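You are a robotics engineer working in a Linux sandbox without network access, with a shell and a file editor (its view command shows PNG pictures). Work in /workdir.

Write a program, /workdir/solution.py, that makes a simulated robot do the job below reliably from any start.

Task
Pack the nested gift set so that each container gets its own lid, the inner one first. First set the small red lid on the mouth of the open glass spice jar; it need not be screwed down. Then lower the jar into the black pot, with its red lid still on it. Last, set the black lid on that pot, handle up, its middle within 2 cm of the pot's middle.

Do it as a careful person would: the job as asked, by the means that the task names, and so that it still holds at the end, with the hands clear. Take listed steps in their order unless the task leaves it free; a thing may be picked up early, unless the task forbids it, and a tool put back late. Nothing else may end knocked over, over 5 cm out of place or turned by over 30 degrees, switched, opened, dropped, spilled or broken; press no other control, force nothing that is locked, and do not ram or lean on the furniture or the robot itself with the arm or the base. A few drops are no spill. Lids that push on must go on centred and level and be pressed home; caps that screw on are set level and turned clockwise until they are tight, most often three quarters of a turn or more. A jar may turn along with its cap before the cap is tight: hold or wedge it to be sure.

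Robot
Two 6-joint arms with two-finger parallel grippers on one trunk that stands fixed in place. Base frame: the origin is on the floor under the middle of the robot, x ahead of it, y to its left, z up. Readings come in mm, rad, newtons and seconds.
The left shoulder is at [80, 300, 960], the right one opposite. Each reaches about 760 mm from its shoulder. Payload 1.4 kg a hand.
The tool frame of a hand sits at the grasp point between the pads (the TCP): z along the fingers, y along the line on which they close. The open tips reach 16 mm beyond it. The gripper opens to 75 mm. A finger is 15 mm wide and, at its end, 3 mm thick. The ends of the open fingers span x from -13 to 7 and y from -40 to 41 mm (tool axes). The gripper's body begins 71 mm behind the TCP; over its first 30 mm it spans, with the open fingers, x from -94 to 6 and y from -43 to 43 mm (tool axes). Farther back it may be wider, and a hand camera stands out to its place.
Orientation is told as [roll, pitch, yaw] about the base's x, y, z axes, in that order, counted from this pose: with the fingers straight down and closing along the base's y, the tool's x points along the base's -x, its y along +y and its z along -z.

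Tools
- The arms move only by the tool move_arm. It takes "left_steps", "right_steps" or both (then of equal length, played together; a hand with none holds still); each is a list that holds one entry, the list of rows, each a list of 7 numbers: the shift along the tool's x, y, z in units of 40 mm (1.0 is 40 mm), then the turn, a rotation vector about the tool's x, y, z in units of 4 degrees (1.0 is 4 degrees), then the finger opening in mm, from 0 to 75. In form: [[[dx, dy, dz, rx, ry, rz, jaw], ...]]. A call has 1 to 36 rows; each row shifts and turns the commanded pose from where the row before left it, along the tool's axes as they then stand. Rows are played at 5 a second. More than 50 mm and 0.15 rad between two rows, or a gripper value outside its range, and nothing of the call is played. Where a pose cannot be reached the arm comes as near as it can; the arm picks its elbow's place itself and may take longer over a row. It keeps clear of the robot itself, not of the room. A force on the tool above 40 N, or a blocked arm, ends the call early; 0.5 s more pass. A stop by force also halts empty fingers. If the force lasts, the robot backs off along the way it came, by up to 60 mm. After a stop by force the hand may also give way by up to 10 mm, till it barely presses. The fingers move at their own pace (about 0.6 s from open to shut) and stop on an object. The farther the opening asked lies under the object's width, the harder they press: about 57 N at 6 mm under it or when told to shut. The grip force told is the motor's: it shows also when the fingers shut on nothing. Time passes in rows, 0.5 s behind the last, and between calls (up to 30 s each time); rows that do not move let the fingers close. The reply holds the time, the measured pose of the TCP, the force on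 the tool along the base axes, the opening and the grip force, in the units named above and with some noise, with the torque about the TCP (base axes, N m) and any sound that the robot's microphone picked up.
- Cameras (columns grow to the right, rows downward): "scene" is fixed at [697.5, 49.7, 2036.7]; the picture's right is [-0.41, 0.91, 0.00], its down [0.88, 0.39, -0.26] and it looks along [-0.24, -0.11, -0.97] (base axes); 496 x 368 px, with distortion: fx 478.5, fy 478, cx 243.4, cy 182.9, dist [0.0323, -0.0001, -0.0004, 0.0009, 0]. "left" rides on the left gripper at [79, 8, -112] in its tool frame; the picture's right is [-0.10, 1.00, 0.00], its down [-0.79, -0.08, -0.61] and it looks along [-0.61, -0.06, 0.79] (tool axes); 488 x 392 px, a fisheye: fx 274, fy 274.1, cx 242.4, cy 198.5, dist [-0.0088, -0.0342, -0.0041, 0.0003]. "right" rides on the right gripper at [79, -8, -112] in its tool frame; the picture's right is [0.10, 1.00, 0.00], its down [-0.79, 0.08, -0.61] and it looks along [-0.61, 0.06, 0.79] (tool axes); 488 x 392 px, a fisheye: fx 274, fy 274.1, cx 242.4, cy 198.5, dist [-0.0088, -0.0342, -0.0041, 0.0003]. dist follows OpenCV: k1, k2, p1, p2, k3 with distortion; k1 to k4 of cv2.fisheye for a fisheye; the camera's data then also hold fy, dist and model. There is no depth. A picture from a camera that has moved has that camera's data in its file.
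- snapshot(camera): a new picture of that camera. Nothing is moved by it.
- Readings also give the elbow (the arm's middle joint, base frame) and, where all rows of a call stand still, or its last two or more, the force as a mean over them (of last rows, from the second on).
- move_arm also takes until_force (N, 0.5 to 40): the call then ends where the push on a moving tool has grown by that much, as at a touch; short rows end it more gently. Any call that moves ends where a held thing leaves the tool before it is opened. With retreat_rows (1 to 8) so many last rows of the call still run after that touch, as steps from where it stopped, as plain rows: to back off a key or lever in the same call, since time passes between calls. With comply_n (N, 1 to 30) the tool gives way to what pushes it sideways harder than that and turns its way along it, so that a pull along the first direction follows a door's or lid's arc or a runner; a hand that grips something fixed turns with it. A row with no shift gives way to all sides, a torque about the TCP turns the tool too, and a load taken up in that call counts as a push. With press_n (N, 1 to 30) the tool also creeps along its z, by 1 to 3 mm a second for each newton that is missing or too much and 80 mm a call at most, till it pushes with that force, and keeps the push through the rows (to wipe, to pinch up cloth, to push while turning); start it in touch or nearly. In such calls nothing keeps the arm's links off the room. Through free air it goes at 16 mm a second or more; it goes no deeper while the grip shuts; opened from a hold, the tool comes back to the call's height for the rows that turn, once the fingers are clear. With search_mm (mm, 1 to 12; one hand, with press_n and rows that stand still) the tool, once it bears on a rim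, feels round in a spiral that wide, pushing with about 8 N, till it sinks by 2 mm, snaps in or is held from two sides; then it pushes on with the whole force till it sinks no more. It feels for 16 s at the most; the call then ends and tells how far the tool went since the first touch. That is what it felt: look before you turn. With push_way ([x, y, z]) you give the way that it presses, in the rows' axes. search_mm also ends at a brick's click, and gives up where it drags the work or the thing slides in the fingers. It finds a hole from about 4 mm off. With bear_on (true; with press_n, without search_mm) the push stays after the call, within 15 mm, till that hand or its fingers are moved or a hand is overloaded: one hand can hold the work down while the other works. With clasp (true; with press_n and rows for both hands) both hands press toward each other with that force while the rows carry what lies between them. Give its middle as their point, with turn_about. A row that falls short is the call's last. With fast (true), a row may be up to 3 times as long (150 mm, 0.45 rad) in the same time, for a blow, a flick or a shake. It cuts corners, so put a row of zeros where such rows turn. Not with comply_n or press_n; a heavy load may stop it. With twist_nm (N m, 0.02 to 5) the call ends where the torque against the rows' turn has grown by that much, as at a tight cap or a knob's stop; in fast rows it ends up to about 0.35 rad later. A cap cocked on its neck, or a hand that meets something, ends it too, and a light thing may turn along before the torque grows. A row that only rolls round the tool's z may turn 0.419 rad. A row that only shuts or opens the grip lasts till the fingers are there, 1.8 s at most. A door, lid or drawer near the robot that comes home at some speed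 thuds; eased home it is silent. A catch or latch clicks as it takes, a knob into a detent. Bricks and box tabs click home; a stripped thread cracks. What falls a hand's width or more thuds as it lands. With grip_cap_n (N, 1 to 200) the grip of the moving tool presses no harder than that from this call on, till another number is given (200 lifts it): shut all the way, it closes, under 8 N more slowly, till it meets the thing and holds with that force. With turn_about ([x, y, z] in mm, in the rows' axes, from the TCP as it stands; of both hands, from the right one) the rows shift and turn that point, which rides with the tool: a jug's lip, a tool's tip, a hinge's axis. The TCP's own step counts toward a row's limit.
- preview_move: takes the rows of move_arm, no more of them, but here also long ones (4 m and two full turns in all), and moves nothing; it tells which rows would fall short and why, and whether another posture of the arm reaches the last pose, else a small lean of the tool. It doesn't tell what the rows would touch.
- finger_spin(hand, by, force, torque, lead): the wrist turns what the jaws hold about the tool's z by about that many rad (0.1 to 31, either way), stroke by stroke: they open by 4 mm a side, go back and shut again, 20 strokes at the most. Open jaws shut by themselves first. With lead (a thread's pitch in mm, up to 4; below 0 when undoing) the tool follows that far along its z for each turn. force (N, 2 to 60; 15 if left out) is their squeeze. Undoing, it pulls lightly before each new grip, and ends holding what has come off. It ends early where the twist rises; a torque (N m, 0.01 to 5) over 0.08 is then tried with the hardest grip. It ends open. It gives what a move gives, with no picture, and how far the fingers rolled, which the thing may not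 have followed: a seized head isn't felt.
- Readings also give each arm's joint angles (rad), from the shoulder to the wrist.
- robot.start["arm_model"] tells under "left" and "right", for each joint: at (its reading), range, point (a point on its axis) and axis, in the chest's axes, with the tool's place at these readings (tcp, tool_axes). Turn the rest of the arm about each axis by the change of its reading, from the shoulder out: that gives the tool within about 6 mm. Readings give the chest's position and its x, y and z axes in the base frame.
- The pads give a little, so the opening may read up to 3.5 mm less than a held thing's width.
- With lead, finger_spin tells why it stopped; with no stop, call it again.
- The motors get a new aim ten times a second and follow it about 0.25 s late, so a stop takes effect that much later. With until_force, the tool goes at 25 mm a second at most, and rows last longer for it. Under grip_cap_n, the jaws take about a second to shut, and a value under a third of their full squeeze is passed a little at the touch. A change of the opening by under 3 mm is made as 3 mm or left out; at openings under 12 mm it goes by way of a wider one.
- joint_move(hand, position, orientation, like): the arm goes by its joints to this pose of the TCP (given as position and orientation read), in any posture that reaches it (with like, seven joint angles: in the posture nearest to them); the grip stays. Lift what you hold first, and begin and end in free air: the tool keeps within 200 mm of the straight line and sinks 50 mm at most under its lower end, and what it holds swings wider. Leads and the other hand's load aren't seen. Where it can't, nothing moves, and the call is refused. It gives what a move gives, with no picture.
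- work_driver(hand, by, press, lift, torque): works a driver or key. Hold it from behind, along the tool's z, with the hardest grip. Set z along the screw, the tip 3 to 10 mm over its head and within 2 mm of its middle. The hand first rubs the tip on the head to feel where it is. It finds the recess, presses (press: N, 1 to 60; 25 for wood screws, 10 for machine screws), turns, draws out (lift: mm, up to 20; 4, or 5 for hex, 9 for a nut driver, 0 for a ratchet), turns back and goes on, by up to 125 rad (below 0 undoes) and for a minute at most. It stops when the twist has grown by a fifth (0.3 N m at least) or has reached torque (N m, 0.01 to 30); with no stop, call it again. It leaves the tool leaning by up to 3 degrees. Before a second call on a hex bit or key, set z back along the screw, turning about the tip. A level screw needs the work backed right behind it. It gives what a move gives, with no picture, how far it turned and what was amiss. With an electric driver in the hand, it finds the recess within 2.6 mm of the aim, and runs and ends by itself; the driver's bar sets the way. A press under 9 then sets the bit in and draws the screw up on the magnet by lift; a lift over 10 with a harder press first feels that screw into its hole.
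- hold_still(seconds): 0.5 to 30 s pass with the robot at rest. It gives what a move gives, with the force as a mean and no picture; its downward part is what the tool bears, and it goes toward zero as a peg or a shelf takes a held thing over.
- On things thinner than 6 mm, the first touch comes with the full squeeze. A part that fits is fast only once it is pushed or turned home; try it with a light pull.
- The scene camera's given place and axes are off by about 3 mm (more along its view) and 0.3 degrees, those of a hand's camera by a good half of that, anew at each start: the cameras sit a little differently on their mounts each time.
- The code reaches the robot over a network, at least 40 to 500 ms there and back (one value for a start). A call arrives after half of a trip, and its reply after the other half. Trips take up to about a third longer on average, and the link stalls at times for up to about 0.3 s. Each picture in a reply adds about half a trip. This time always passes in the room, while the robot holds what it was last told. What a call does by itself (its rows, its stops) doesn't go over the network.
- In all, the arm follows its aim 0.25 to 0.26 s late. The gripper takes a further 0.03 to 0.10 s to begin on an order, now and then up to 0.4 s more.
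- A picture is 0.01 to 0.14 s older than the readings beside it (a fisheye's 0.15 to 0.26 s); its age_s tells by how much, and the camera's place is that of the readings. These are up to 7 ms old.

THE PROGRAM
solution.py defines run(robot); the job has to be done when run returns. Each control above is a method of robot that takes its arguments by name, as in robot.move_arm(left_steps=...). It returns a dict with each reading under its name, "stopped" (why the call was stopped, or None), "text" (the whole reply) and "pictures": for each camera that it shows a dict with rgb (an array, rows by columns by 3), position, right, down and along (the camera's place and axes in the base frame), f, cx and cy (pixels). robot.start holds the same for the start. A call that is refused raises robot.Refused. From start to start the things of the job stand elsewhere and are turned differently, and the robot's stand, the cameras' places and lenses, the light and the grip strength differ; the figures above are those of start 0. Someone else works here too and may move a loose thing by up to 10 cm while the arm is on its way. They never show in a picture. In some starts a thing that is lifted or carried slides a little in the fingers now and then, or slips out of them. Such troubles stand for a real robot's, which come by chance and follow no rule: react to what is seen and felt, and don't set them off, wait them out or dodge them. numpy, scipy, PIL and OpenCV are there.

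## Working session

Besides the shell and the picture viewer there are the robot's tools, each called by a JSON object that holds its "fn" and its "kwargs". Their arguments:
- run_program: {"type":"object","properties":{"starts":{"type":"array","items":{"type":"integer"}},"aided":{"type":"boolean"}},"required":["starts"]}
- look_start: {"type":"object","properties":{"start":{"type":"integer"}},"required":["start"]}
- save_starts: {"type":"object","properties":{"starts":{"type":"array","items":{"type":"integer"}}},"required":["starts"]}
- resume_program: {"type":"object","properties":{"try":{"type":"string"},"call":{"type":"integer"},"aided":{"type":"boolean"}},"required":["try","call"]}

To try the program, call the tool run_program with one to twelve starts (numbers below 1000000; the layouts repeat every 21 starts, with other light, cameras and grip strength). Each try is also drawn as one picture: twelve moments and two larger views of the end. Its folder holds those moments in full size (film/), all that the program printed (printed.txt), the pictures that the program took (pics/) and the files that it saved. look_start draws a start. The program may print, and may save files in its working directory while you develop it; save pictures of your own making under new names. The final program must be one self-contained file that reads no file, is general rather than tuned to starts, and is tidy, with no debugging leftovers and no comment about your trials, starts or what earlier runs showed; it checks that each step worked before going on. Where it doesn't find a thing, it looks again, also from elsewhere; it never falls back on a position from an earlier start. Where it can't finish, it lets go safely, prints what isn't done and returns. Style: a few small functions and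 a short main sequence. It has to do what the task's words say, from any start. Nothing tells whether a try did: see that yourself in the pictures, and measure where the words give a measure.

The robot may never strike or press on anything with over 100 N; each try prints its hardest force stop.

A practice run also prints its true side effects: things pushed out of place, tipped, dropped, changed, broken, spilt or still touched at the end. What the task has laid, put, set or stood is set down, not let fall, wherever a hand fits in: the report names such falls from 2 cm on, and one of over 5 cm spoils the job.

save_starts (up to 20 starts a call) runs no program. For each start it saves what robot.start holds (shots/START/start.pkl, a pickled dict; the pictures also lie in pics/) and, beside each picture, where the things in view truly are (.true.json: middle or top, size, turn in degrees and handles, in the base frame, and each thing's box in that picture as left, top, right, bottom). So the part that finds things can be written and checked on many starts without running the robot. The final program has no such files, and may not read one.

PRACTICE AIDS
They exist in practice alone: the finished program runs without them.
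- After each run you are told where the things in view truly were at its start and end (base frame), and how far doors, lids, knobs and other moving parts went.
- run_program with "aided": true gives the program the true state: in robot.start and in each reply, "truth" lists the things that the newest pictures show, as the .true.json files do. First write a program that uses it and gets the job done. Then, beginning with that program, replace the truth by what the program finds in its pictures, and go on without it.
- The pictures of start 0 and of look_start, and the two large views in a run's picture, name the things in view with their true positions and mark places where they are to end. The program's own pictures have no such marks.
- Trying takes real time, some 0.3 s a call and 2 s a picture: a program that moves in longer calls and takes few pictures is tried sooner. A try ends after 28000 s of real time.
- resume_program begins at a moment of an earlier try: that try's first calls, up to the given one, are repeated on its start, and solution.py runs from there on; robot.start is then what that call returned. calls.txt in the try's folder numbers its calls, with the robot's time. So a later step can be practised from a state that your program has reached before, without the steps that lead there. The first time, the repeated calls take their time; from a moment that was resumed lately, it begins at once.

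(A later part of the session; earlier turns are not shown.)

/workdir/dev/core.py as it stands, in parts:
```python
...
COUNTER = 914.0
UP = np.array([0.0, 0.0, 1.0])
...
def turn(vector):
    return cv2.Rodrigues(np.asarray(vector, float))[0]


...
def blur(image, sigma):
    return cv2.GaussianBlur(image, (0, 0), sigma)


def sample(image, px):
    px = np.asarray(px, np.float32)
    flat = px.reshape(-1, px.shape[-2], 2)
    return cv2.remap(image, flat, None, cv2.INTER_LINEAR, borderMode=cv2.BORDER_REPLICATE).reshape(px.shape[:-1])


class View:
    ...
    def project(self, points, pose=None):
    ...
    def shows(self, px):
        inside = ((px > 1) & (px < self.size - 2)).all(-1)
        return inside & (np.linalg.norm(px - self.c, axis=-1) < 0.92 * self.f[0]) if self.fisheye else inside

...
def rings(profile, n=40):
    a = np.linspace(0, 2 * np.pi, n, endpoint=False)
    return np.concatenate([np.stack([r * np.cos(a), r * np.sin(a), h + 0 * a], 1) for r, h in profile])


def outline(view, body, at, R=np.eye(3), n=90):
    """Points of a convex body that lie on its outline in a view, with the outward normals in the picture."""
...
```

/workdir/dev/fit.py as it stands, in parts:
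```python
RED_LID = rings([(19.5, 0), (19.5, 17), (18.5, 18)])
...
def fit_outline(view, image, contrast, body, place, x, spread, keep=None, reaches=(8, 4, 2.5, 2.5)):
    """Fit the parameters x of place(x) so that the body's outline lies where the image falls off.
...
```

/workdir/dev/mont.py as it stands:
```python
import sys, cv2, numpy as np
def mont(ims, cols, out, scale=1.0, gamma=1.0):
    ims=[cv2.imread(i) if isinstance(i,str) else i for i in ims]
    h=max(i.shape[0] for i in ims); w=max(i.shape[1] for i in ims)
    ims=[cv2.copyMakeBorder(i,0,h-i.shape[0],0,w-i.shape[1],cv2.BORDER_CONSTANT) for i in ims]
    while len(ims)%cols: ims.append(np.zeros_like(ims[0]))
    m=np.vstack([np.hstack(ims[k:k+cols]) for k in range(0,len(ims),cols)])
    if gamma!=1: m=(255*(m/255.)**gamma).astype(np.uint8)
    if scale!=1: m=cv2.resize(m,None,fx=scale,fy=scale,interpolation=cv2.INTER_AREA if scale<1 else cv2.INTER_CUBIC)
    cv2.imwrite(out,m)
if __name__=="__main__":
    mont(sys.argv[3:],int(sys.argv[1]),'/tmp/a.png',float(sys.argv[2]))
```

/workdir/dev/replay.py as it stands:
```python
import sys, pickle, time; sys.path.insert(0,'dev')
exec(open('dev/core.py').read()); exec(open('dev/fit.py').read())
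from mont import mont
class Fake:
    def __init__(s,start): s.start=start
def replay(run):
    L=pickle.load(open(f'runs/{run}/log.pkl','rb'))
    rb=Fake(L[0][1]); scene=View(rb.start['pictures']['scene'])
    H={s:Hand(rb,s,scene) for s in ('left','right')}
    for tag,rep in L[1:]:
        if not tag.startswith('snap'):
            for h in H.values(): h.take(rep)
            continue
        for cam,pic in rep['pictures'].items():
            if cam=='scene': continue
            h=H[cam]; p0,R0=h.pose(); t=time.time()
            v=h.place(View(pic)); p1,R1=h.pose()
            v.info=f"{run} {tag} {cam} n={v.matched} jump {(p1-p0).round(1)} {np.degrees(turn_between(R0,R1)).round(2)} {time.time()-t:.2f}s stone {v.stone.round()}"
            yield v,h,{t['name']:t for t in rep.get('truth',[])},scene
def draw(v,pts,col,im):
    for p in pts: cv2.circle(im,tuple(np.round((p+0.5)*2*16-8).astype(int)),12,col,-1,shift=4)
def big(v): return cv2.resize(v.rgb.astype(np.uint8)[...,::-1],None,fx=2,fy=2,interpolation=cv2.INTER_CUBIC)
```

View /workdir/start0/pics/000_scene.png

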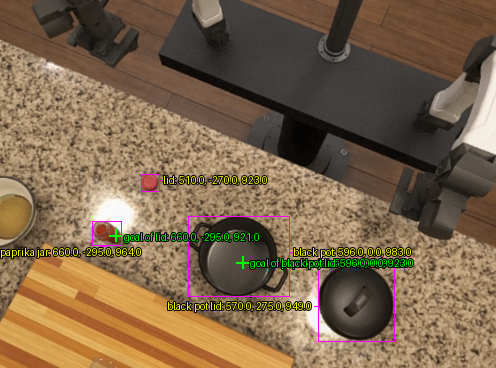

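```bash
cd /workdir; python - <<'E'
import json,glob,pickle,numpy as np
for s in range(21):
    t={x['name']:x for x in json.load(open(sorted(glob.glob(f'shots/{s}/pics/*scene.true.json'))[0]))['things']}
    st=pickle.load(open(f'shots/{s}/start.pkl','rb'))
    def f(n):
        if n not in t: return f"{n}: -"
        c=t[n]['centre']; return f"({c[0]:.0f},{c[1]:.0f}) y{t[n]['yaw']:.0f}"
    print(s, 'lid',f('lid'),'jar',f('paprika jar'),'pot',f('black pot'),'blk',f('black pot lid'),'L',np.round(st['left_position']),'R',np.round(st['right_position']),[k for k in t if k not in('lid','paprika jar','black pot','black pot lid')])
E
ls /tmp/d10.pkl; python dev/mont.py 3 1 runs/010_start42/pics/*.png 2>/dev/null; ls runs/010_start42/pics
```

```text
0 lid (510,-270) y-90 jar (660,-295) y3 pot (596,0) y175 blk (570,275) y-20 L [ 305.  302. 1033.] R [ 238. -463. 1035.] []
1 lid (510,-270) y-90 jar (635,-165) y-174 pot (433,-41) y-6 blk (560,241) y-39 L [ 306.  300. 1033.] R [ 237. -463. 1034.] []
2 lid (510,-270) y-90 jar (650,-195) y-142 pot (465,-69) y127 blk (431,226) y-135 L [ 306.  298. 1033.] R [ 237. -462. 1034.] []
3 lid (510,-270) y-90 jar (669,-261) y-142 pot (493,-15) y-2 blk (547,324) y-62 L [ 305.  302. 1034.] R [ 244. -468. 1034.] []
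4 lid (510,-270) y-90 jar (635,-188) y123 pot (472,16) y-150 blk (597,299) y1 L [ 305.  298. 1033.] R [ 237. -463. 1035.] []
5 lid (560,-220) y-90 jar (699,-269) y-116 pot (498,-27) y-108 blk (668,270) y-16 L [308. 301. 885.] R [ 307. -302.  884.] []
6 lid (510,-270) y-90 jar (571,-159) y-29 pot (574,-6) y-88 blk (434,237) y92 L [ 291.  378. 1034.] R [ 238. -463. 1035.] []
7 lid (510,-220) y-90 jar (586,-282) y-10 pot (434,-29) y-113 blk (564,308) y177 L [ 306.  301. 1033.] R [ 236. -463. 1034.] []
8 lid (560,-270) y-90 jar (593,-194) y132 pot (460,-2) y172 blk (645,284) y126 L [305. 302. 884.] R [ 307. -299.  884.] []
9 lid (510,-270) y-90 jar (605,-333) y151 pot (563,-70) y-167 blk (549,270) y-158 L [ 306.  302. 1033.] R [ 236. -463. 1034.] []
10 lid (510,-270) y-90 jar (684,-229) y156 pot (582,-22) y141 blk (539,309) y-94 L [ 306.  298. 1033.] R [ 242. -467. 1034.] []
11 lid (560,-320) y-90 jar (692,-388) y-105 pot (472,-41) y98 blk (690,274) y-66 L [302. 298. 891.] R [ 308. -302.  885.] []
12 lid (560,-270) y-90 jar (667,-164) y34 pot (473,-84) y-69 blk (645,254) y67 L [307. 301. 885.] R [ 307. -302.  884.] []
13 lid (510,-270) y-90 jar (693,-126) y-176 pot (448,-115) y-64 blk (507,226) y161 L [ 306.  300. 1033.] R [ 237. -463. 1034.] []
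14 lid (560,-270) y-90 jar (737,-302) y-53 pot (515,-59) y99 blk (652,264) y131 L [302. 298. 887.] R [ 306. -298.  884.] []
15 lid (510,-270) y-90 jar (679,-112) y159 pot (448,-10) y34 blk (460,324) y-142 L [ 306.  302. 1033.] R [ 237. -463. 1034.] []
16 lid (510,-170) y-90 jar (620,-166) y-161 pot (453,-1) y1 blk (528,359) y38 L [ 305.  300. 1033.] R [ 238. -461. 1034.] []
17 lid (510,-170) y-90 jar (625,-234) y125 pot (548,20) y124 blk (485,299) y-69 L [ 306.  300. 1033.] R [ 248. -472. 1033.] []
18 lid (560,-320) y-90 jar (608,-211) y138 pot (485,-11) y95 blk (558,309) y-158 L [305. 301. 885.] R [ 307. -303.  884.] []
19 lid (510,-270) y-90 jar (565,-339) y-118 pot (616,33) y172 blk (539,325) y-19 L [ 305.  302. 1033.] R [ 237. -462. 1034.] []
20 lid (560,-220) y-90 jar (698,-144) y128 pot (469,-3) y143 blk (530,395) y-106 L [308. 303. 885.] R [ 307. -301.  884.] []
/tmp/d10.pkl
000_left.json
000_left.png
000_right.json
000_right.png
000_scene.json
000_scene.png
002_left.json
002_left.png
003_left.json
003_left.png
006_right.json
006_right.png
007_right.json
007_right.png
008_scene.json
008_scene.png
010_left.json
010_left.png
012_left.json
012_left.png
016_right.json
016_right.png
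018_right.json
018_right.png
021_right.json
021_right.png
023_right.json
023_right.png
```

View /tmp/a.png

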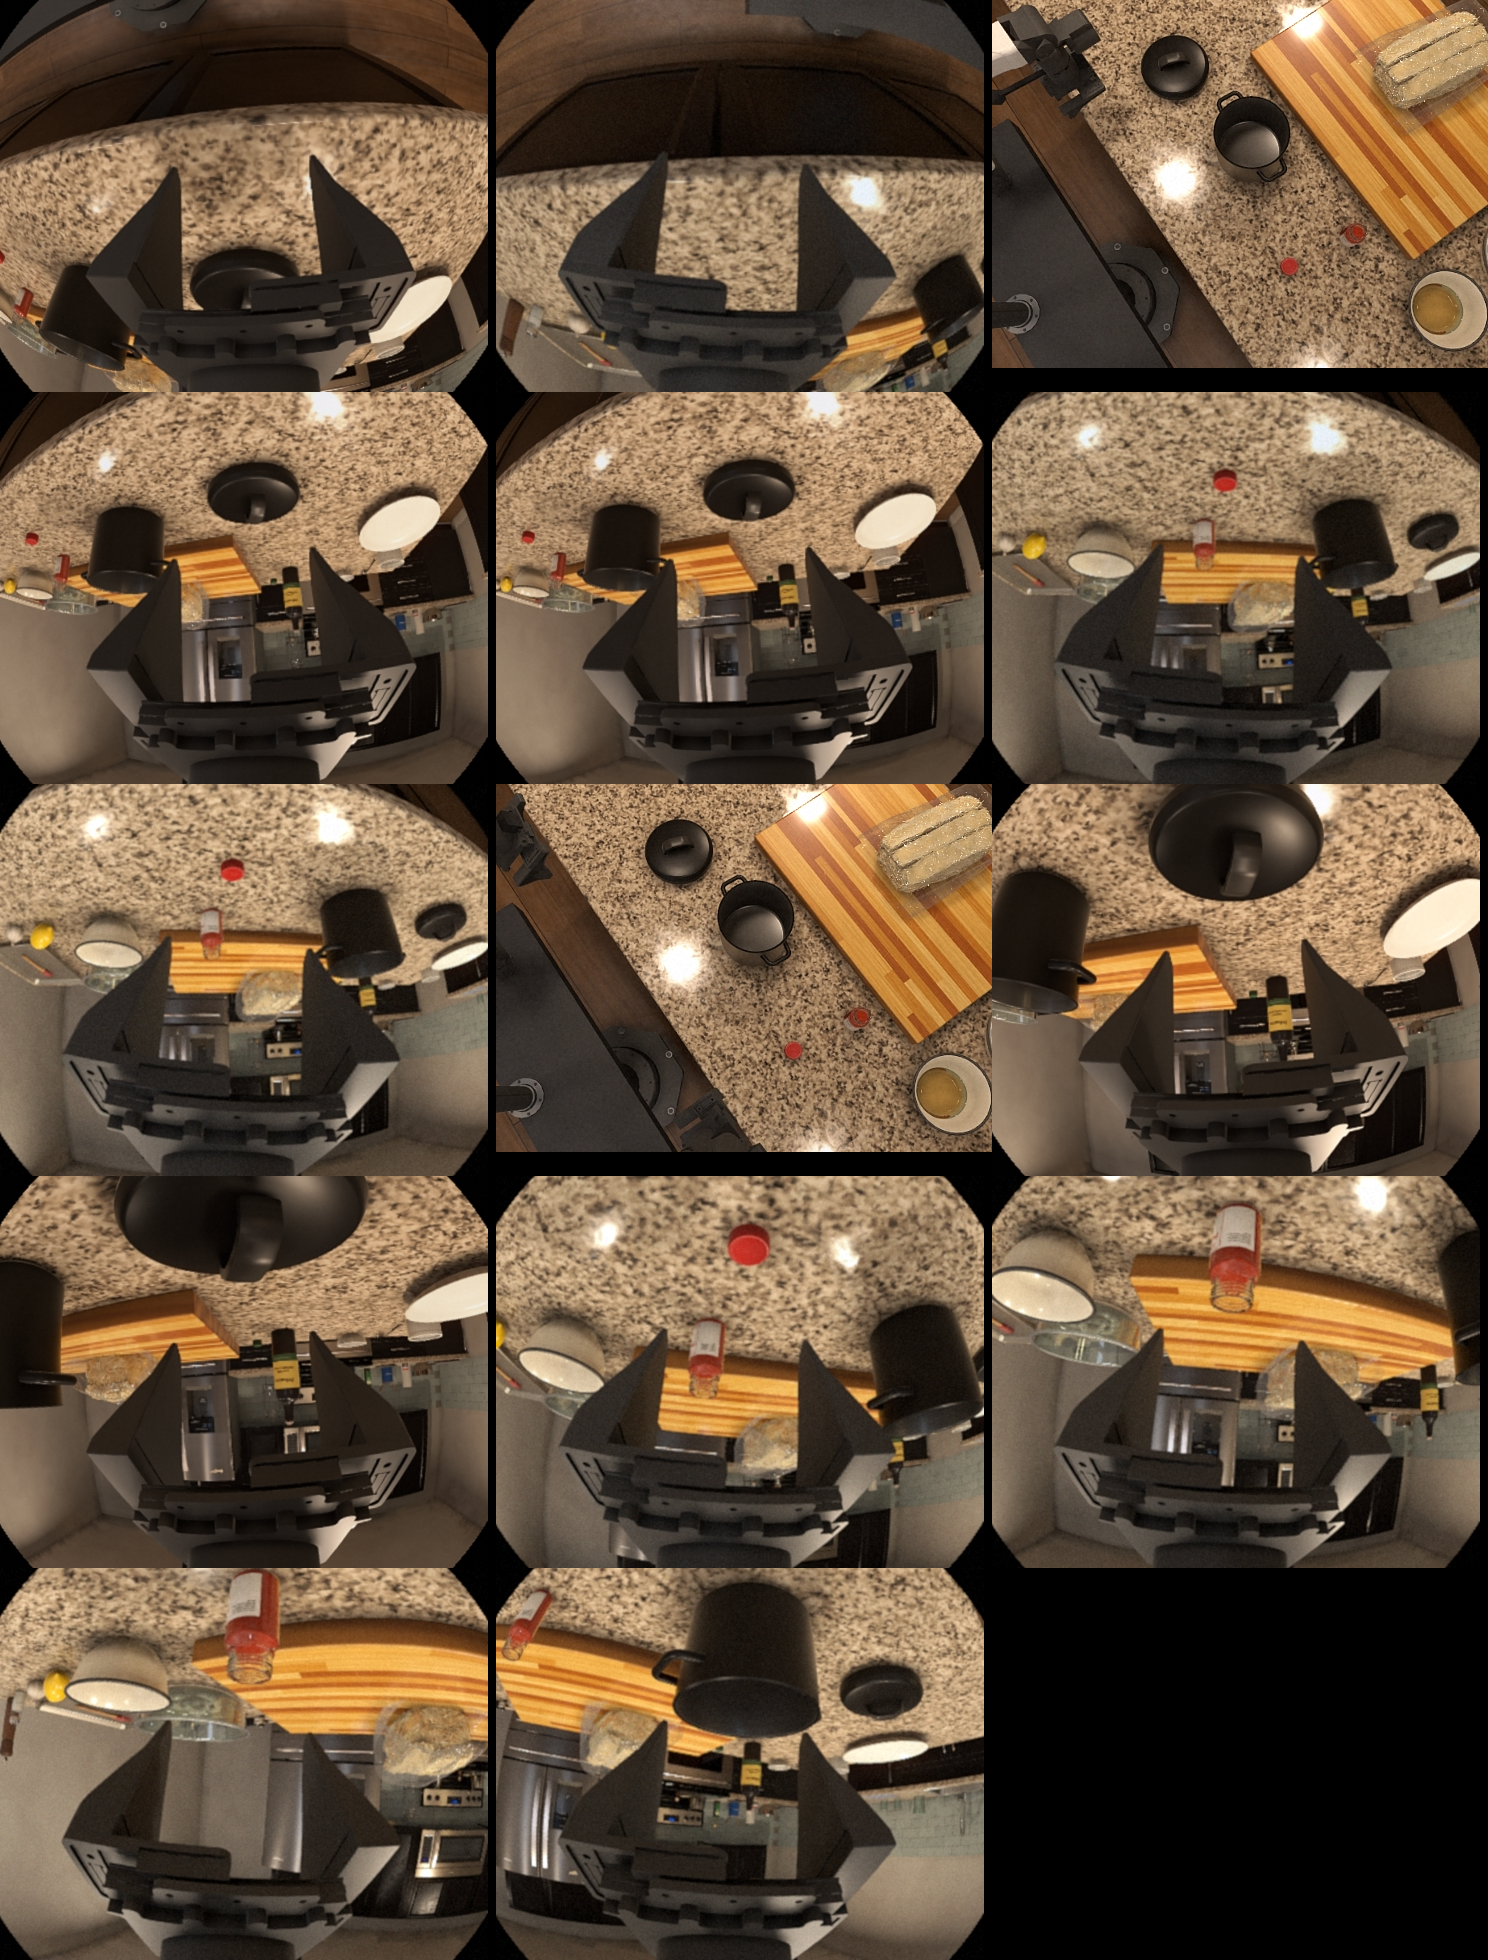

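```bash
cd /workdir
python - <<'E'
import pickle,numpy as np
np.set_printoptions(precision=3,suppress=True,linewidth=200)
st=pickle.load(open('shots/0/start.pkl','rb'))
m=st['arm_model']['right']
for k,v in m.items(): print(k,np.array(v))
E
cat > dev/t7.py <<'E'
exec(open('dev/replay.py').read())
np.set_printoptions(precision=1,suppress=True,linewidth=200)
D=pickle.load(open('/tmp/d10.pkl','rb'))
ims=[]
for run in ('010_start42','010_start45','010_start52','010_start55'):
    o=D[run]
    for k,n,w in ((4,'black pot lid',130),(9,'black pot',130),(7,'paprika jar',90)):
        v=o['views'][k]; c=np.array(v.T[n]['centre']); px=v.project(c)
        M=np.array([[-2*130/w,0,260+2*130/w*px[0]],[0,-2*130/w,220+2*130/w*px[1]]])
        im=cv2.warpAffine((255*(v.rgb[...,::-1]/255)**0.6).astype(np.uint8),M,(520,440),flags=cv2.INTER_CUBIC); ims.append(im)
mont(ims,3,'/tmp/a.png')
E
python dev/t7.py
```

```text
at [-0.629  0.024  0.     1.583  1.527  1.577 -0.631]
range [[-2.583  3.019]
 [-1.536  2.059]
 [ 0.     0.   ]
 [ 0.035  3.054]
 [-1.536  1.536]
 [ 0.035  3.107]
 [-2.059  2.059]]
point [[  60.  -300.   -40.9]
 [  76.2 -311.8    0. ]
 [  76.2 -311.8    0. ]
 [  81.2 -315.4  263.9]
 [ 280.9 -460.8  315.1]
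 [ 313.3 -484.4  241.4]
 [ 281.5 -461.5  205.8]]
axis [[ 0.     0.     1.   ]
 [ 0.589  0.808  0.   ]
 [ 0.     0.     0.   ]
 [ 0.589  0.808  0.   ]
 [ 0.589  0.808  0.   ]
 [-0.808  0.589 -0.008]
 [ 0.003 -0.009 -1.   ]]
slides [False False False False False False False]
tcp [ 237.9 -462.8   74.7]
tool_axes [[-1.    -0.002 -0.003]
 [-0.002  1.    -0.009]
 [ 0.003 -0.009 -1.   ]]
```

View /tmp/a.png

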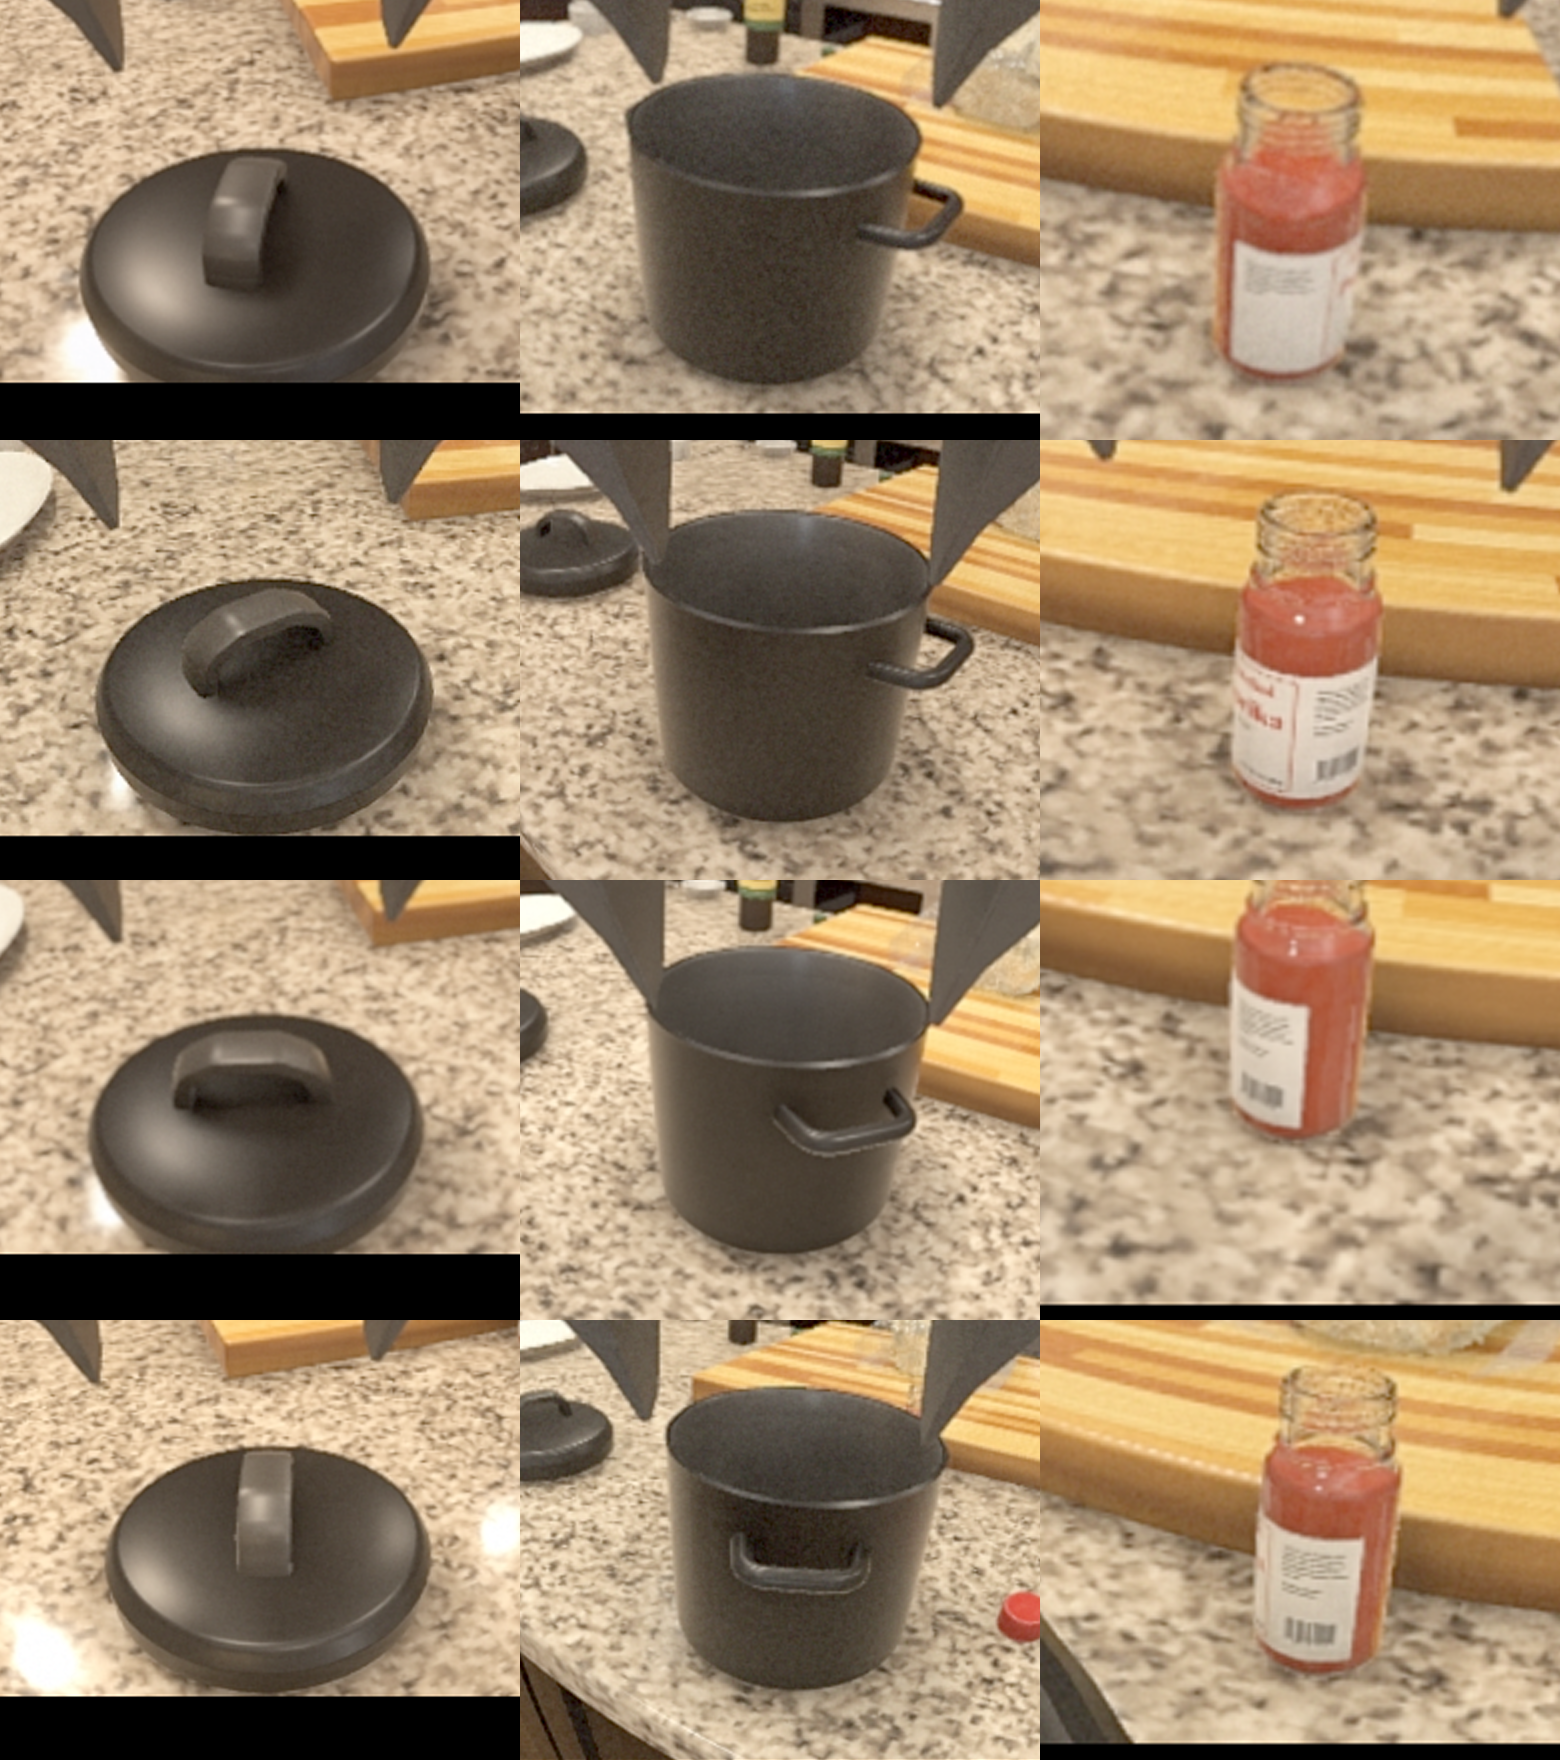

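```bash
cd /workdir; cat > dev/t8.py <<'E'
exec(open('dev/replay.py').read())
np.set_printoptions(precision=1,suppress=True,linewidth=200)
D=pickle.load(open('/tmp/d10.pkl','rb'))
JK = lambda p: (p[:, 2] < 7) | ((p[:, 2] > 55) & (p[:, 2] < 70))
def dark(v): return -np.clip(v.light,0.15,0.7)
S={'black pot':([(74,0),(79,5),(80,130),(81,137)],dark,None,(0,2,9,6),0.12),
   'black pot lid':([(76,0),(82,10),(82.5,18),(77,30),(40,42)],dark,None,(0,2,4,9),0.12),
   'lid':([(19.5,0),(19.5,17),(18.5,18)],lambda v:v.red,None,(2,6),0.15),
   'paprika jar':([(19,2),(21,4.5),(21,72)],lambda v:v.red,JK,(2,6,7,8),0.15)}
def edges(view,image,contrast,body,at,keep,reach):
    points,normals=outline(view,body,at)
    idx=np.arange(len(points))
    if keep: idx=idx[keep(points)]
    points,normals=points[idx],normals[idx]
    px=view.project(at+points); steps=np.arange(-reach,reach+.01,.25)
    rays=px[:,None]+normals[:,None]*steps[:,None]
    fall=sample(image,rays-1.5*normals[:,None])-sample(image,rays+1.5*normals[:,None])
    peak=np.maximum(fall-0.7*fall.max(1,keepdims=True),0)+1e-9
    edge=px+normals*(peak@steps/peak.sum(1))[:,None]
    good=(fall.max(1)>contrast)&view.shows(px)
    return points[good],normals[good],edge[good],len(points)
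name=sys.argv[1]; prof,img,keep,ks,con=S[name]; prof=np.array(prof,float); p0=prof.copy()
runs=[r for r in D if r[-2:] not in('43','44')]
pos={r:np.r_[D[r]['T'][name]['centre'][:2],COUNTER] for r in runs}
V={r:[D[r]['scene1']]+[D[r]['views'][k] for k in ks if D[r]['views'][k].matched>20] for r in runs}
for r in runs:
    x,q=fit_outline(V[r][0],img(V[r][0]),con,rings(prof),on_counter,pos[r][:2],10,keep,(8,6,4,2.5)); pos[r][:2]=x
for reach in (6,4,3,2.5,2.5):
    obs=[(i,v,*edges(v,img(v),con,rings(prof),pos[r],keep,reach)) for i,r in enumerate(runs) for v in V[r]]
    def res(x,split=False):
        d=x[:prof.size].reshape(-1,2); out=[]
        for i,v,pts,nor,edge,n in obs:
            rad=np.hypot(pts[:,0],pts[:,1])[:,None]
            dr=np.interp(pts[:,2],prof[:,1],d[:,0]); dz=np.interp(pts[:,2],prof[:,1],d[:,1])
            q=pts+np.c_[pts[:,:2]/rad*dr[:,None],dz]+pos[runs[i]]+np.r_[x[prof.size+2*i:][:2],0]
            out.append(((v.project(q)-edge)*nor).sum(1))
        return out if split else np.r_[np.concatenate(out),1.0*(prof+d-p0).ravel()]
    x=least_squares(res,np.zeros(prof.size+2*len(runs)),loss='cauchy',f_scale=reach/5).x
    e=res(x,True); prof=prof+x[:prof.size].reshape(-1,2)
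    for i,r in enumerate(runs): pos[r][:2]+=x[prof.size+2*i:][:2]
print(name,prof.tolist())
for r in runs:
    s=r[9:]+' d'+str(pos[r][:2]-D[r]['T'][name]['centre'][:2])
    for v in V[r]:
        x,q=fit_outline(v,img(v),con,rings(prof),on_counter,pos[r][:2],10,keep,(6,4,2.5,2.5)); s+=f" | {x-pos[r][:2]} {q:.2f}"
    print(s)
E
for n in "black pot" "black pot lid" lid "paprika jar"; do python dev/t8.py "$n" | sed -E 's/([0-9]\.[0-9]{2})[0-9]+/\1/g'; done
```

```text
black pot [[76.59, 4.73], [72.53, 4.93], [61.69, 129.97], [80.97, 137.37]]
42 d[-7.8  3.6] | [1.3 0.4] 0.64 | [-0.   1.4] 0.63 | [ 0.3 -0.9] 0.69 | [ 0.1 -0. ] 0.60 | [-0.7  0.8] 0.53
45 d[ 1.3 -1.5] | [-1.   0.7] 0.67 | [1.  1.8] 0.61 | [-0.2  0.3] 0.64 | [ 0.9 -0.4] 0.50 | [-2.3  0.5] 0.30
47 d[ 1.9 -1.2] | [-0.1  1. ] 0.68 | [-2.2 -2.1] 0.61 | [-0.8  1.6] 0.52 | [-0.3  0.6] 0.41 | [-1.1  0.7] 0.30
48 d[1.2 3.3] | [0.4 0.7] 0.57 | [ 0.6 -0.2] 0.58 | [2.2 0.7] 0.58 | [0.  0.1] 0.51 | [-0.8  1.7] 0.49
52 d[5.9 2.7] | [-0.   0.1] 0.70 | [1.7 0.2] 0.61 | [0.3 1. ] 0.51 | [ 0.4 -0.2] 0.58 | [-1.   1.1] 0.52
53 d[2.9 1.1] | [0.5 0.2] 0.69 | [1.6 0.2] 0.54 | [-0.   0.6] 0.50 | [ 0.4 -0.3] 0.38 | [-4.5 -1.7] 0.20
55 d[13.6 -5.7] | [-0.7  0.5] 0.64 | [ 1.2 -0.3] 0.61 | [0.3 0.2] 0.60 | [0.4 0.2] 0.59 | [-0.8  0.3] 0.34
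56 d[-1.8  2.9] | [-0.7 -0.1] 0.62 | [-2.6 -1.1] 0.58 | [-0.3  0.7] 0.52 | [0.3 0.2] 0.51 | [-2.9  0.2] 0.24
58 d[  8.  -11.8] | [-0.1  1.2] 0.69 | [0.1 0.2] 0.50 | [0.3 0.3] 0.70 | [ 0.9 -0. ] 0.52 | [-0.4 -0.1] 0.30
61 d[-3.8 -0.2] | [0.4 0.7] 0.66 | [1.6 1.1] 0.56 | [ 1.5 -0.5] 0.61 | [0.1 0.1] 0.52 | [ 1.5 -0.5] 0.54
black pot lid [[93.44, 28.41], [46.86, 10.04], [81.93, 20.20], [77.23, 29.82], [-1.66, 68.56]]
42 d[-8.5  5.6] | [ 9.8 -9.3] 0.44 | [-15.2   2.5] 0.48 | [-16.9 -31.8] 0.36 | [-13.1   7.7] 0.16 | [-10.4 -19.9] 0.46
45 d[ 1.3 -0.4] | [10.2 -5.5] 0.38 | [-14.2  -1.2] 0.37 | [-16.  -32.8] 0.47 | [-2.4 -2.5] 0.14 | [-14.9 -25.7] 0.40
47 d[ 2.1 -3.1] | [ -1.4 -13.2] 0.29 | [-20.8   2.2] 0.41 | [  3.1 -17.5] 0.29 | [-15.5   1.5] 0.13 | [-14.  -38.5] 0.22
48 d[1.3 3.5] | [  5.7 -17.2] 0.31 | [-3.9 15.2] 0.32 | [-24.1 -24. ] 0.33 | [  0.9 -10.8] 0.18 | [  3.7 -20.8] 0.31
52 d[3.6 3.4] | [11.9 -7.5] 0.36 | [-12.6  11.1] 0.41 | [-18.6 -27.8] 0.44 | [1.  3.3] 0.09 | [-14.3 -22.8] 0.30
53 d[2.9 1.2] | [-9.8  9.9] 0.34 | [-23.3   0.7] 0.47 | [-11.8 -19.2] 0.29 | [-15.9   0.9] 0.24
55 d[10.7 -6.2] | [-11.   -4.4] 0.27 | [-8.5 14. ] 0.36 | [-15.5 -24.2] 0.44 | [-0.5  3.6] 0.19 | [-16.  -20.8] 0.41
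56 d[-3.3  1.9] | [-15.3  -5.7] 0.54 | [-20.1   4.1] 0.37 | [-14.8 -38.9] 0.30 | [-14.6  -4.1] 0.18 | [-22.  -23.2] 0.29
58 d[  6.2 -10.8] | [  4.9 -11.9] 0.29 | [-14.6   9. ] 0.43 | [-10.5 -38.7] 0.29 | [ 0.2 -1.5] 0.12 | [-17.1 -25.7] 0.48
61 d[-3.7 -0.4] | [-10.9   8.9] 0.36 | [-13.   -8.5] 0.36 | [-14.6 -29.4] 0.43 | [ 1.8 -0.8] 0.10 | [ -7.4 -21.1] 0.40
lid [[18.85, 0.18], [18.39, 16.69], [18.53, 16.96]]
42 d[-7.7  2.8] | [ 0.6 -0. ] 1.00 | [ 0.5 -0.2] 1.00 | [-0.3  0.1] 1.00
45 d[ 0.5 -1.7] | [ 1. -1.] 1.00 | [ 0.1 -0. ] 1.00 | [-0.2  0. ] 1.00
47 d[ 0.7 -1. ] | [ 2.  -3.7] 0.77 | [1.  0.1] 1.00 | [-0.2  0. ] 1.00
48 d[-0.1  3. ] | [ 0.3 -0.3] 1.00 | [0.4 0. ] 1.00 | [-0.3  0.1] 1.00
52 d[6.7 2.1] | [ 0.4 -0.3] 1.00 | [0.4 0.1] 1.00 | [-0.3  0.1] 1.00
53 d[2.9 0.8] | [ 1.8 -1.1] 1.00 | [ 0.1 -0.2] 1.00 | [-0.2  0.1] 1.00
55 d[13.4 -5.2] | [ 0.  -0.4] 0.84 | [0.3 0.1] 1.00 | [-0.1  0. ] 1.00
56 d[-2.1  3.5] | [1.9 1.4] 1.00 | [-0.4 -0.1] 1.00 | [-0.1  0. ] 1.00
58 d[  8.7 -12.4] | [ 2.6 -2.8] 0.76 | [0.1 0.2] 1.00 | [-0.1 -0.1] 1.00
61 d[-4.7  0.6] | [ 0.8 -0.2] 0.96 | [ 0.1 -0.2] 1.00 | [-0.1  0.1] 1.00
paprika jar [[20.17, 3.11], [20.50, 4.51], [20.49, 71.99]]
42 d[-7.9  3. ] | [15.2 -1.5] 0.97 | [-3.   0.3] 0.85 | [ 0. -0.] 0.91 | [-0.4 -0.2] 0.79 | [0.2 0. ] 0.78
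45 d[ 19.7 -19.7] | [0.2 0.5] 0.82 | [0. 0.] 0.00 | [0. 0.] 0.00 | [0. 0.] 0.00 | [12.3 -5.5] 0.18
47 d[ 17.8 -29.8] | [-0.1  0.2] 0.78 | [0. 0.] 0.00 | [0. 0.] 0.00 | [0. 0.] 0.00 | [0. 0.] 0.00
48 d[0.  3.1] | [-0.1 -1.4] 0.52 | [-0.2 -0.3] 0.71 | [0.3 0.3] 0.81 | [-0.1 -0.1] 0.78 | [-0.4  0.1] 0.73
52 d[7.3 3.1] | [11.  -2.1] 0.95 | [-1.3 -0.3] 0.88 | [0.2 0.1] 0.88 | [-0.4 -0. ] 0.91
53 d[ 25.5 -15. ] | [-0.2  0. ] 0.79 | [-25.   16.3] 0.71 | [0. 0.] 0.00 | [0. 0.] 0.00 | [-11.5   6.8] 0.21
55 d[ 9.4 -6.9] | [ 0.7 -7.7] 0.92 | [0.  0.7] 0.88 | [1.2 1. ] 0.42
56 d[31.6 24.4] | [-0.2 -0. ] 0.74 | [0. 0.] 0.00 | [0. 0.] 0.00
58 d[  8.8 -11.7] | [ 19.7 -20.8] 0.84 | [-2.9 -1.6] 0.54 | [-0.2 -0.1] 0.82 | [-0.3 -0.1] 0.67 | [-0.2  0.2] 0.64
61 d[ 17.4 -21.4] | [-0.8  0.4] 0.81 | [0. 0.] 0.00 | [8.9 0.2] 0.12 | [0. 0.] 0.00 | [4.2 4.3] 0.42
```

```bash
cd /workdir; python - <<'E'
s=open('dev/t8.py').read()
s=s.replace("1.0*(prof+d-p0).ravel()]","6.0*d.ravel()]").replace("loss='cauchy',f_scale=reach/5).x\n    e=","loss=lambda z:np.where(np.arange(len(z))<len(z)-prof.size,np.array([np.log1p(z),1/(1+z),-1/(1+z)**2]),np.array([z,1+0*z,0*z])),f_scale=reach/5).x\n    e=")
s=s.replace("[(74,0),(79,5),(80,130),(81,137)]","[(74,1),(77,6),(80.5,137)]")
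s=s.replace("[(76,0),(82,10),(82.5,18),(77,30),(40,42)]","[(76,0),(82,10),(82,19),(77,30),(40,40)]")
s=s.replace("(6,4,3,2.5,2.5):","(6,4,4,3,3,2.5,2.5,2.5):")
s=s.replace("""for r in runs:
    x,q=fit_outline(V[r][0],img(V[r][0]),con,rings(prof),on_counter,pos[r][:2],10,keep,(8,6,4,2.5)); pos[r][:2]=x""","""for r in runs:
    v=D[r]['views'][2]; c=np.array(D[r]['T']['lid']['centre'][:2]); x,q=fit_outline(v,v.red,.15,RED_LID,on_counter,c,10,None,(14,8,6,4,2.5)); pos[r][:2]+=x-c
    if 'jar' in name: V[r]=V[r][1:]""")
open('dev/t8.py','w').write(s)
E
for n in "black pot" "black pot lid" "paprika jar"; do python dev/t8.py "$n" | sed -E 's/([0-9]\.[0-9]{2})[0-9]+/\1/g'; done
```

```text
black pot [[75.83, 3.49], [70.93, 5.15], [78.83, 138.53]]
42 d[-7.7  3.9] | [1.7 2.2] 0.50 | [-0.1  0.1] 0.72 | [ 0.1 -0. ] 0.80 | [ 0.1 -0.8] 0.63 | [0.4 0.7] 0.68
45 d[ 1.6 -1.4] | [ 1.1 -0.4] 0.56 | [0.6 0.3] 0.72 | [-0.1  0.2] 0.81 | [ 0.2 -0.3] 0.63 | [-1.   0.5] 0.38
47 d[ 2.2 -1.3] | [ 0.6 -0.5] 0.63 | [-1.1 -2.1] 0.63 | [0.5 1.4] 0.59 | [ 0.2 -0.1] 0.42 | [-0.9  0.8] 0.29
48 d[1.4 3.6] | [0.1 1. ] 0.67 | [ 0.5 -2.3] 0.67 | [2.  0.9] 0.71 | [-0.1 -0.2] 0.62 | [0.1 1.3] 0.61
52 d[6.5 3.1] | [1.2 1.5] 0.57 | [ 0.8 -1.4] 0.73 | [0.6 0.6] 0.76 | [ 0.2 -0.9] 0.66 | [-0.3  0.8] 0.69
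53 d[2.9 1.1] | [ 2.1 -0.7] 0.49 | [ 1.  -2.2] 0.69 | [0.2 1. ] 0.64 | [ 0. -0.] 0.43 | [-2.3 -0.8] 0.23
55 d[13.7 -5.9] | [-2.4 -0.2] 0.59 | [ 0.6 -1. ] 0.77 | [0.1 0.9] 0.66 | [0.4 0.2] 0.62 | [-0.3 -0. ] 0.38
56 d[-1.7  3.4] | [-1.   0.3] 0.59 | [ 0.  -1.8] 0.53 | [0.3 0.4] 0.71 | [ 0.4 -0.4] 0.59 | [-1.   0.2] 0.40
58 d[  8.  -11.8] | [ 0.7 -0.6] 0.58 | [-0.3  0.2] 0.66 | [0.1 0.6] 0.82 | [ 1.1 -0.3] 0.62 | [-0.5 -0.1] 0.39
61 d[-3.2 -0.2] | [ 0.6 -0.4] 0.48 | [ 1.4 -0.7] 0.60 | [0.6 0.7] 0.60 | [ 0.2 -0.5] 0.66 | [0.5 1.4] 0.60
black pot lid [[79.67, 1.37], [80.55, 8.98], [82.11, 19.77], [77.25, 29.89], [40.0, 40.0]]
42 d[-8.4  5.6] | [0.3 0.3] 0.94 | [-0.4 -0. ] 0.98 | [ 0.2 -0.3] 0.82 | [ 0.3 -0.1] 0.64 | [-0.9 -0.5] 0.86
45 d[ 1.  -0.3] | [0.3 0.1] 0.99 | [-0.2 -0. ] 0.87 | [0.7 1.9] 0.78 | [-0.7 -0.2] 0.67 | [0.7 0.6] 0.73
47 d[ 2.3 -3. ] | [-0.7  0.5] 0.99 | [ 1.8 -0.3] 0.90 | [ 1.2 -1.7] 0.34 | [-0.7  0.1] 0.59 | [2.4 1.3] 0.33
48 d[1.3 3.6] | [0.4 1.4] 0.68 | [-0.3 -0.1] 0.94 | [0.1 1.6] 0.56 | [ 0.7 -0.1] 0.68 | [-1.  -0.8] 0.80
52 d[3.7 3.5] | [0.5 0.2] 0.93 | [-0.8  0.1] 0.94 | [2.  3.5] 0.91 | [-0.  -0.2] 0.71 | [-0.2 -0.2] 0.80
53 d[3.3 1.5] | [-0.3  0.2] 0.96 | [ 0.3 -0. ] 0.91 | [ 0.  -1.1] 0.40 | [0.8 0.9] 0.28
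55 d[10.9 -6.2] | [-0.1 -0.2] 0.99 | [-0.2  0.2] 0.83 | [1.3 1.5] 0.91 | [-0.1 -0.1] 0.82 | [1.5 2.1] 0.90
56 d[-3.1  2.1] | [-0.2 -0.2] 0.99 | [ 0.6 -0.2] 0.73 | [-1.2 -2.2] 0.58 | [0.1 0.2] 0.58 | [-0.5 -1.4] 0.53
58 d[  6.  -10.9] | [0.6 0.6] 1.00 | [-0.5 -0. ] 0.93 | [-4.5  2.4] 0.41 | [-0.1 -0.1] 0.73 | [1.9 1.9] 0.77
61 d[-3.4 -0.3] | [0.8 0.5] 0.96 | [-0.  -0.1] 0.94 | [1.9 4.2] 0.86 | [-0.5 -0.3] 0.71 | [-0.1  0.9] 0.86
paprika jar [[19.11, 1.69], [21.33, 3.76], [20.32, 72.00]]
42 d[-7.4  2.8] | [-2.3  0.4] 0.83 | [0.4 0. ] 0.89 | [-0.1 -0.1] 0.76 | [ 0.3 -0.1] 0.74
45 d[ 1.3 -1.8] | [-2.5 -0.7] 0.88 | [-0.3 -0.1] 0.88 | [ 0.3 -0. ] 0.79 | [-0.   0.1] 0.79
47 d[ 0.4 -1.4] | [-2.1 -0.8] 0.82 | [ 0.2 -0.1] 0.68 | [0.  0.1] 0.82 | [ 4.6 -2.4] 0.26
48 d[0.5 3.2] | [0. 0.] 0.68 | [0.4 0.6] 0.74 | [ 0.2 -0.2] 0.68 | [-0.3 -0.2] 0.74
52 d[7.7 3.4] | [-0.5 -0.2] 0.89 | [0.7 0.3] 0.94 | [-0.2 -0.2] 0.76
53 d[3.5 0.5] | [-1.9  0.6] 0.68 | [-0.  -0.3] 0.68 | [0.2 0.1] 0.85 | [ 0.  -0.1] 0.65
55 d[11.2 -5.6] | [-0.4 -0.1] 0.82 | [1.  1.5] 0.44
56 d[-2.3  3.8] | [-4.6 -0.7] 0.91 | [0.5 0.2] 0.88
58 d[  9.1 -11.7] | [-2.3 -1. ] 0.56 | [ 0.1 -0.1] 0.79 | [-0.   0.1] 0.59 | [0. 0.] 0.65
61 d[-4.6  0.4] | [-0.9 -0.3] 0.74 | [0.1 0.1] 0.79 | [-0.1 -0. ] 0.71 | [0.1 0.1] 0.63
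```

```bash
cd /workdir; cat > dev/t9.py <<'E'
exec(open('dev/replay.py').read())
np.set_printoptions(precision=1,suppress=True,linewidth=200)
D=pickle.load(open('/tmp/d10.pkl','rb'))
BLACK_LID=rings([(79.7,1.4),(82.1,19.8),(77.2,29.9),(40,40)])
def dark(v): return -np.clip(v.light,0.15,0.7)
def handle_scores(view,at,W=11,g=2.5,L=26,mode=0):
    s=np.linspace(-L,L,14); yaws=np.arange(0,180,3)
    image=np.log(blur(view.light,0.7)+0.05)
    arch=np.array([[np.c_[s,y+0*s,69-s*s/48] for y in (k*(W-g),k*(W+g))] for k in (-1,1)])
    pts=np.array([at+arch@turn(UP*np.radians(y)).T for y in yaws])
    val=sample(image,view.project(pts)); d=val[:,:,0]-val[:,:,1]
    return d.mean((1,2)) if mode==0 else np.abs(d.mean(2)).mean(1)
for W,g,mode in ((11,2.5,0),(10,3,0),(11,2.5,1),(10,4,0)):
  print(W,g,mode)
  for r,o in D.items():
    if r[-2:]=='43': continue
    t=o['T']['black pot lid']; v=o['views'][4]
    x,q=fit_outline(v,dark(v),.12,BLACK_LID,on_counter,t['centre'][:2],10,None,(14,8,4,2.5)); at=np.r_[x,COUNTER]
    sc=[handle_scores(v,at,W,g,mode=mode) for v in (o['scene1'],o['views'][0],o['views'][4])]; sc.append(sum(sc))
    s=r[9:]+f" yaw {t['yaw']%180:.0f}"
    for c in sc:
        e=(np.arange(0,180,3)-t['yaw']+90)%180-90
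        s+=f" | {e[c.argmax()]:4.0f} {c.max():.2f} {c[abs(e)>25].max():.2f}"
    print(s)
E
python dev/t9.py
```

```text
11 2.5 0
42 yaw 160 |   -1 0.55 0.21 |    2 0.33 0.01 |    2 0.60 0.18 |    2 1.47 0.40
44 yaw 45 |  -48 0.10 0.10 |    0 0.34 0.16 |    0 0.38 0.17 |    0 0.77 0.41
45 yaw 118 |   -1 0.30 0.14 |   -1 0.05 0.03 |   -1 0.33 0.17 |   -1 0.68 0.32
47 yaw 164 |    1 0.40 0.14 |    1 0.11 0.01 |    1 0.80 0.14 |    1 1.32 0.24
48 yaw 92 |   -5 0.17 -0.04 |    4 0.29 0.15 |    1 0.25 0.13 |    1 0.68 0.24
52 yaw 86 |    4 0.30 0.15 |   -2 0.01 -0.02 |    1 0.25 0.16 |    1 0.54 0.26
53 yaw 114 |  -15 0.18 0.13 |    6 0.02 -0.07 |  -39 0.16 0.16 |   -9 0.23 0.17
55 yaw 161 |   -2 0.18 0.12 |    1 0.69 0.12 |    1 0.85 0.15 |    1 1.72 0.34
56 yaw 131 |   -2 0.22 0.14 |    7 0.09 -0.01 |    1 0.32 0.17 |    4 0.61 0.29
58 yaw 38 |    1 0.15 0.11 |   -2 0.36 0.17 |    1 0.64 0.19 |   -2 1.14 0.46
61 yaw 161 |    1 0.36 0.13 |    1 0.36 0.12 |    1 0.56 0.16 |    1 1.28 0.40
10 3 0
42 yaw 160 |   -1 0.55 0.26 |    2 0.27 0.03 |    5 0.59 0.23 |    2 1.39 0.51
44 yaw 45 |   12 0.12 0.12 |    0 0.36 0.20 |    0 0.41 0.22 |    0 0.86 0.53
45 yaw 118 |   -1 0.36 0.17 |    2 0.08 0.04 |   -1 0.35 0.22 |   -1 0.78 0.43
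47 yaw 164 |    4 0.41 0.17 |   -5 0.08 0.01 |    1 0.77 0.18 |    1 1.25 0.25
48 yaw 92 |   -5 0.15 -0.04 |    7 0.32 0.19 |    4 0.28 0.17 |    1 0.72 0.32
52 yaw 86 |    7 0.31 0.19 |   -2 0.02 -0.04 |   -2 0.28 0.19 |   -2 0.59 0.33
53 yaw 114 |  -12 0.24 0.13 |    3 0.02 -0.10 |  -39 0.18 0.18 |   -9 0.30 0.20
55 yaw 161 |   -2 0.23 0.14 |    1 0.58 0.17 |    1 0.77 0.18 |    1 1.57 0.45
56 yaw 131 |   -5 0.24 0.16 |   10 0.09 -0.02 |    4 0.36 0.22 |    7 0.66 0.35
58 yaw 38 |    4 0.20 0.13 |   -5 0.36 0.21 |   -2 0.61 0.24 |   -2 1.15 0.58
61 yaw 161 |    1 0.37 0.16 |    4 0.37 0.17 |    4 0.56 0.19 |    1 1.30 0.52
11 2.5 1
42 yaw 160 |   -1 0.55 0.21 |    2 0.33 0.21 |    2 0.60 0.18 |    2 1.47 0.58
44 yaw 45 |  -48 0.10 0.10 |    0 0.34 0.16 |    0 0.38 0.17 |    0 0.79 0.41
45 yaw 118 |   -1 0.30 0.14 |   -1 0.21 0.20 |   -1 0.33 0.17 |   -1 0.84 0.51
47 yaw 164 |    1 0.40 0.14 |    1 0.11 0.11 |    1 0.80 0.14 |    1 1.32 0.37
48 yaw 92 |   -5 0.17 0.17 |    4 0.29 0.15 |    1 0.25 0.13 |    1 0.68 0.44
52 yaw 86 |    4 0.30 0.15 |    1 0.20 0.14 |    1 0.25 0.16 |    1 0.73 0.43
53 yaw 114 |  -15 0.18 0.13 |  -15 0.21 0.20 |  -39 0.16 0.16 |  -21 0.45 0.44
55 yaw 161 |   -2 0.18 0.12 |    1 0.69 0.12 |    1 0.85 0.15 |    1 1.72 0.34
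56 yaw 131 |   -2 0.22 0.14 |  -56 0.13 0.13 |    1 0.32 0.17 |    4 0.63 0.35
58 yaw 38 |    1 0.15 0.11 |   -2 0.36 0.17 |    1 0.64 0.19 |   -2 1.14 0.46
61 yaw 161 |    1 0.46 0.13 |    1 0.36 0.14 |    1 0.56 0.16 |    1 1.38 0.40
10 4 0
42 yaw 160 |    2 0.70 0.33 |   -1 0.35 0.04 |    2 0.70 0.29 |    2 1.74 0.67
44 yaw 45 |   12 0.15 0.15 |   -3 0.47 0.26 |   -3 0.53 0.30 |   -3 1.12 0.71
45 yaw 118 |   -1 0.42 0.22 |    2 0.10 0.05 |   -1 0.44 0.29 |   -1 0.95 0.55
47 yaw 164 |    4 0.48 0.22 |   -2 0.11 0.01 |    1 0.83 0.21 |    1 1.42 0.33
48 yaw 92 |   -2 0.19 -0.04 |    4 0.42 0.26 |    4 0.38 0.24 |    1 0.95 0.44
52 yaw 86 |    7 0.38 0.25 |   -2 0.03 -0.04 |   -2 0.38 0.25 |    1 0.77 0.44
53 yaw 114 |  -12 0.28 0.17 |    3 0.03 -0.13 |  -30 0.25 0.25 |   -9 0.36 0.25
55 yaw 161 |   -2 0.25 0.18 |    1 0.75 0.22 |    1 0.86 0.24 |    1 1.86 0.58
56 yaw 131 |   -2 0.32 0.22 |   10 0.11 -0.02 |    7 0.45 0.28 |    7 0.85 0.46
58 yaw 38 |    4 0.23 0.17 |   -5 0.45 0.27 |   -2 0.75 0.32 |   -2 1.42 0.75
61 yaw 161 |    1 0.47 0.22 |    4 0.48 0.21 |    1 0.68 0.25 |    1 1.62 0.67
```

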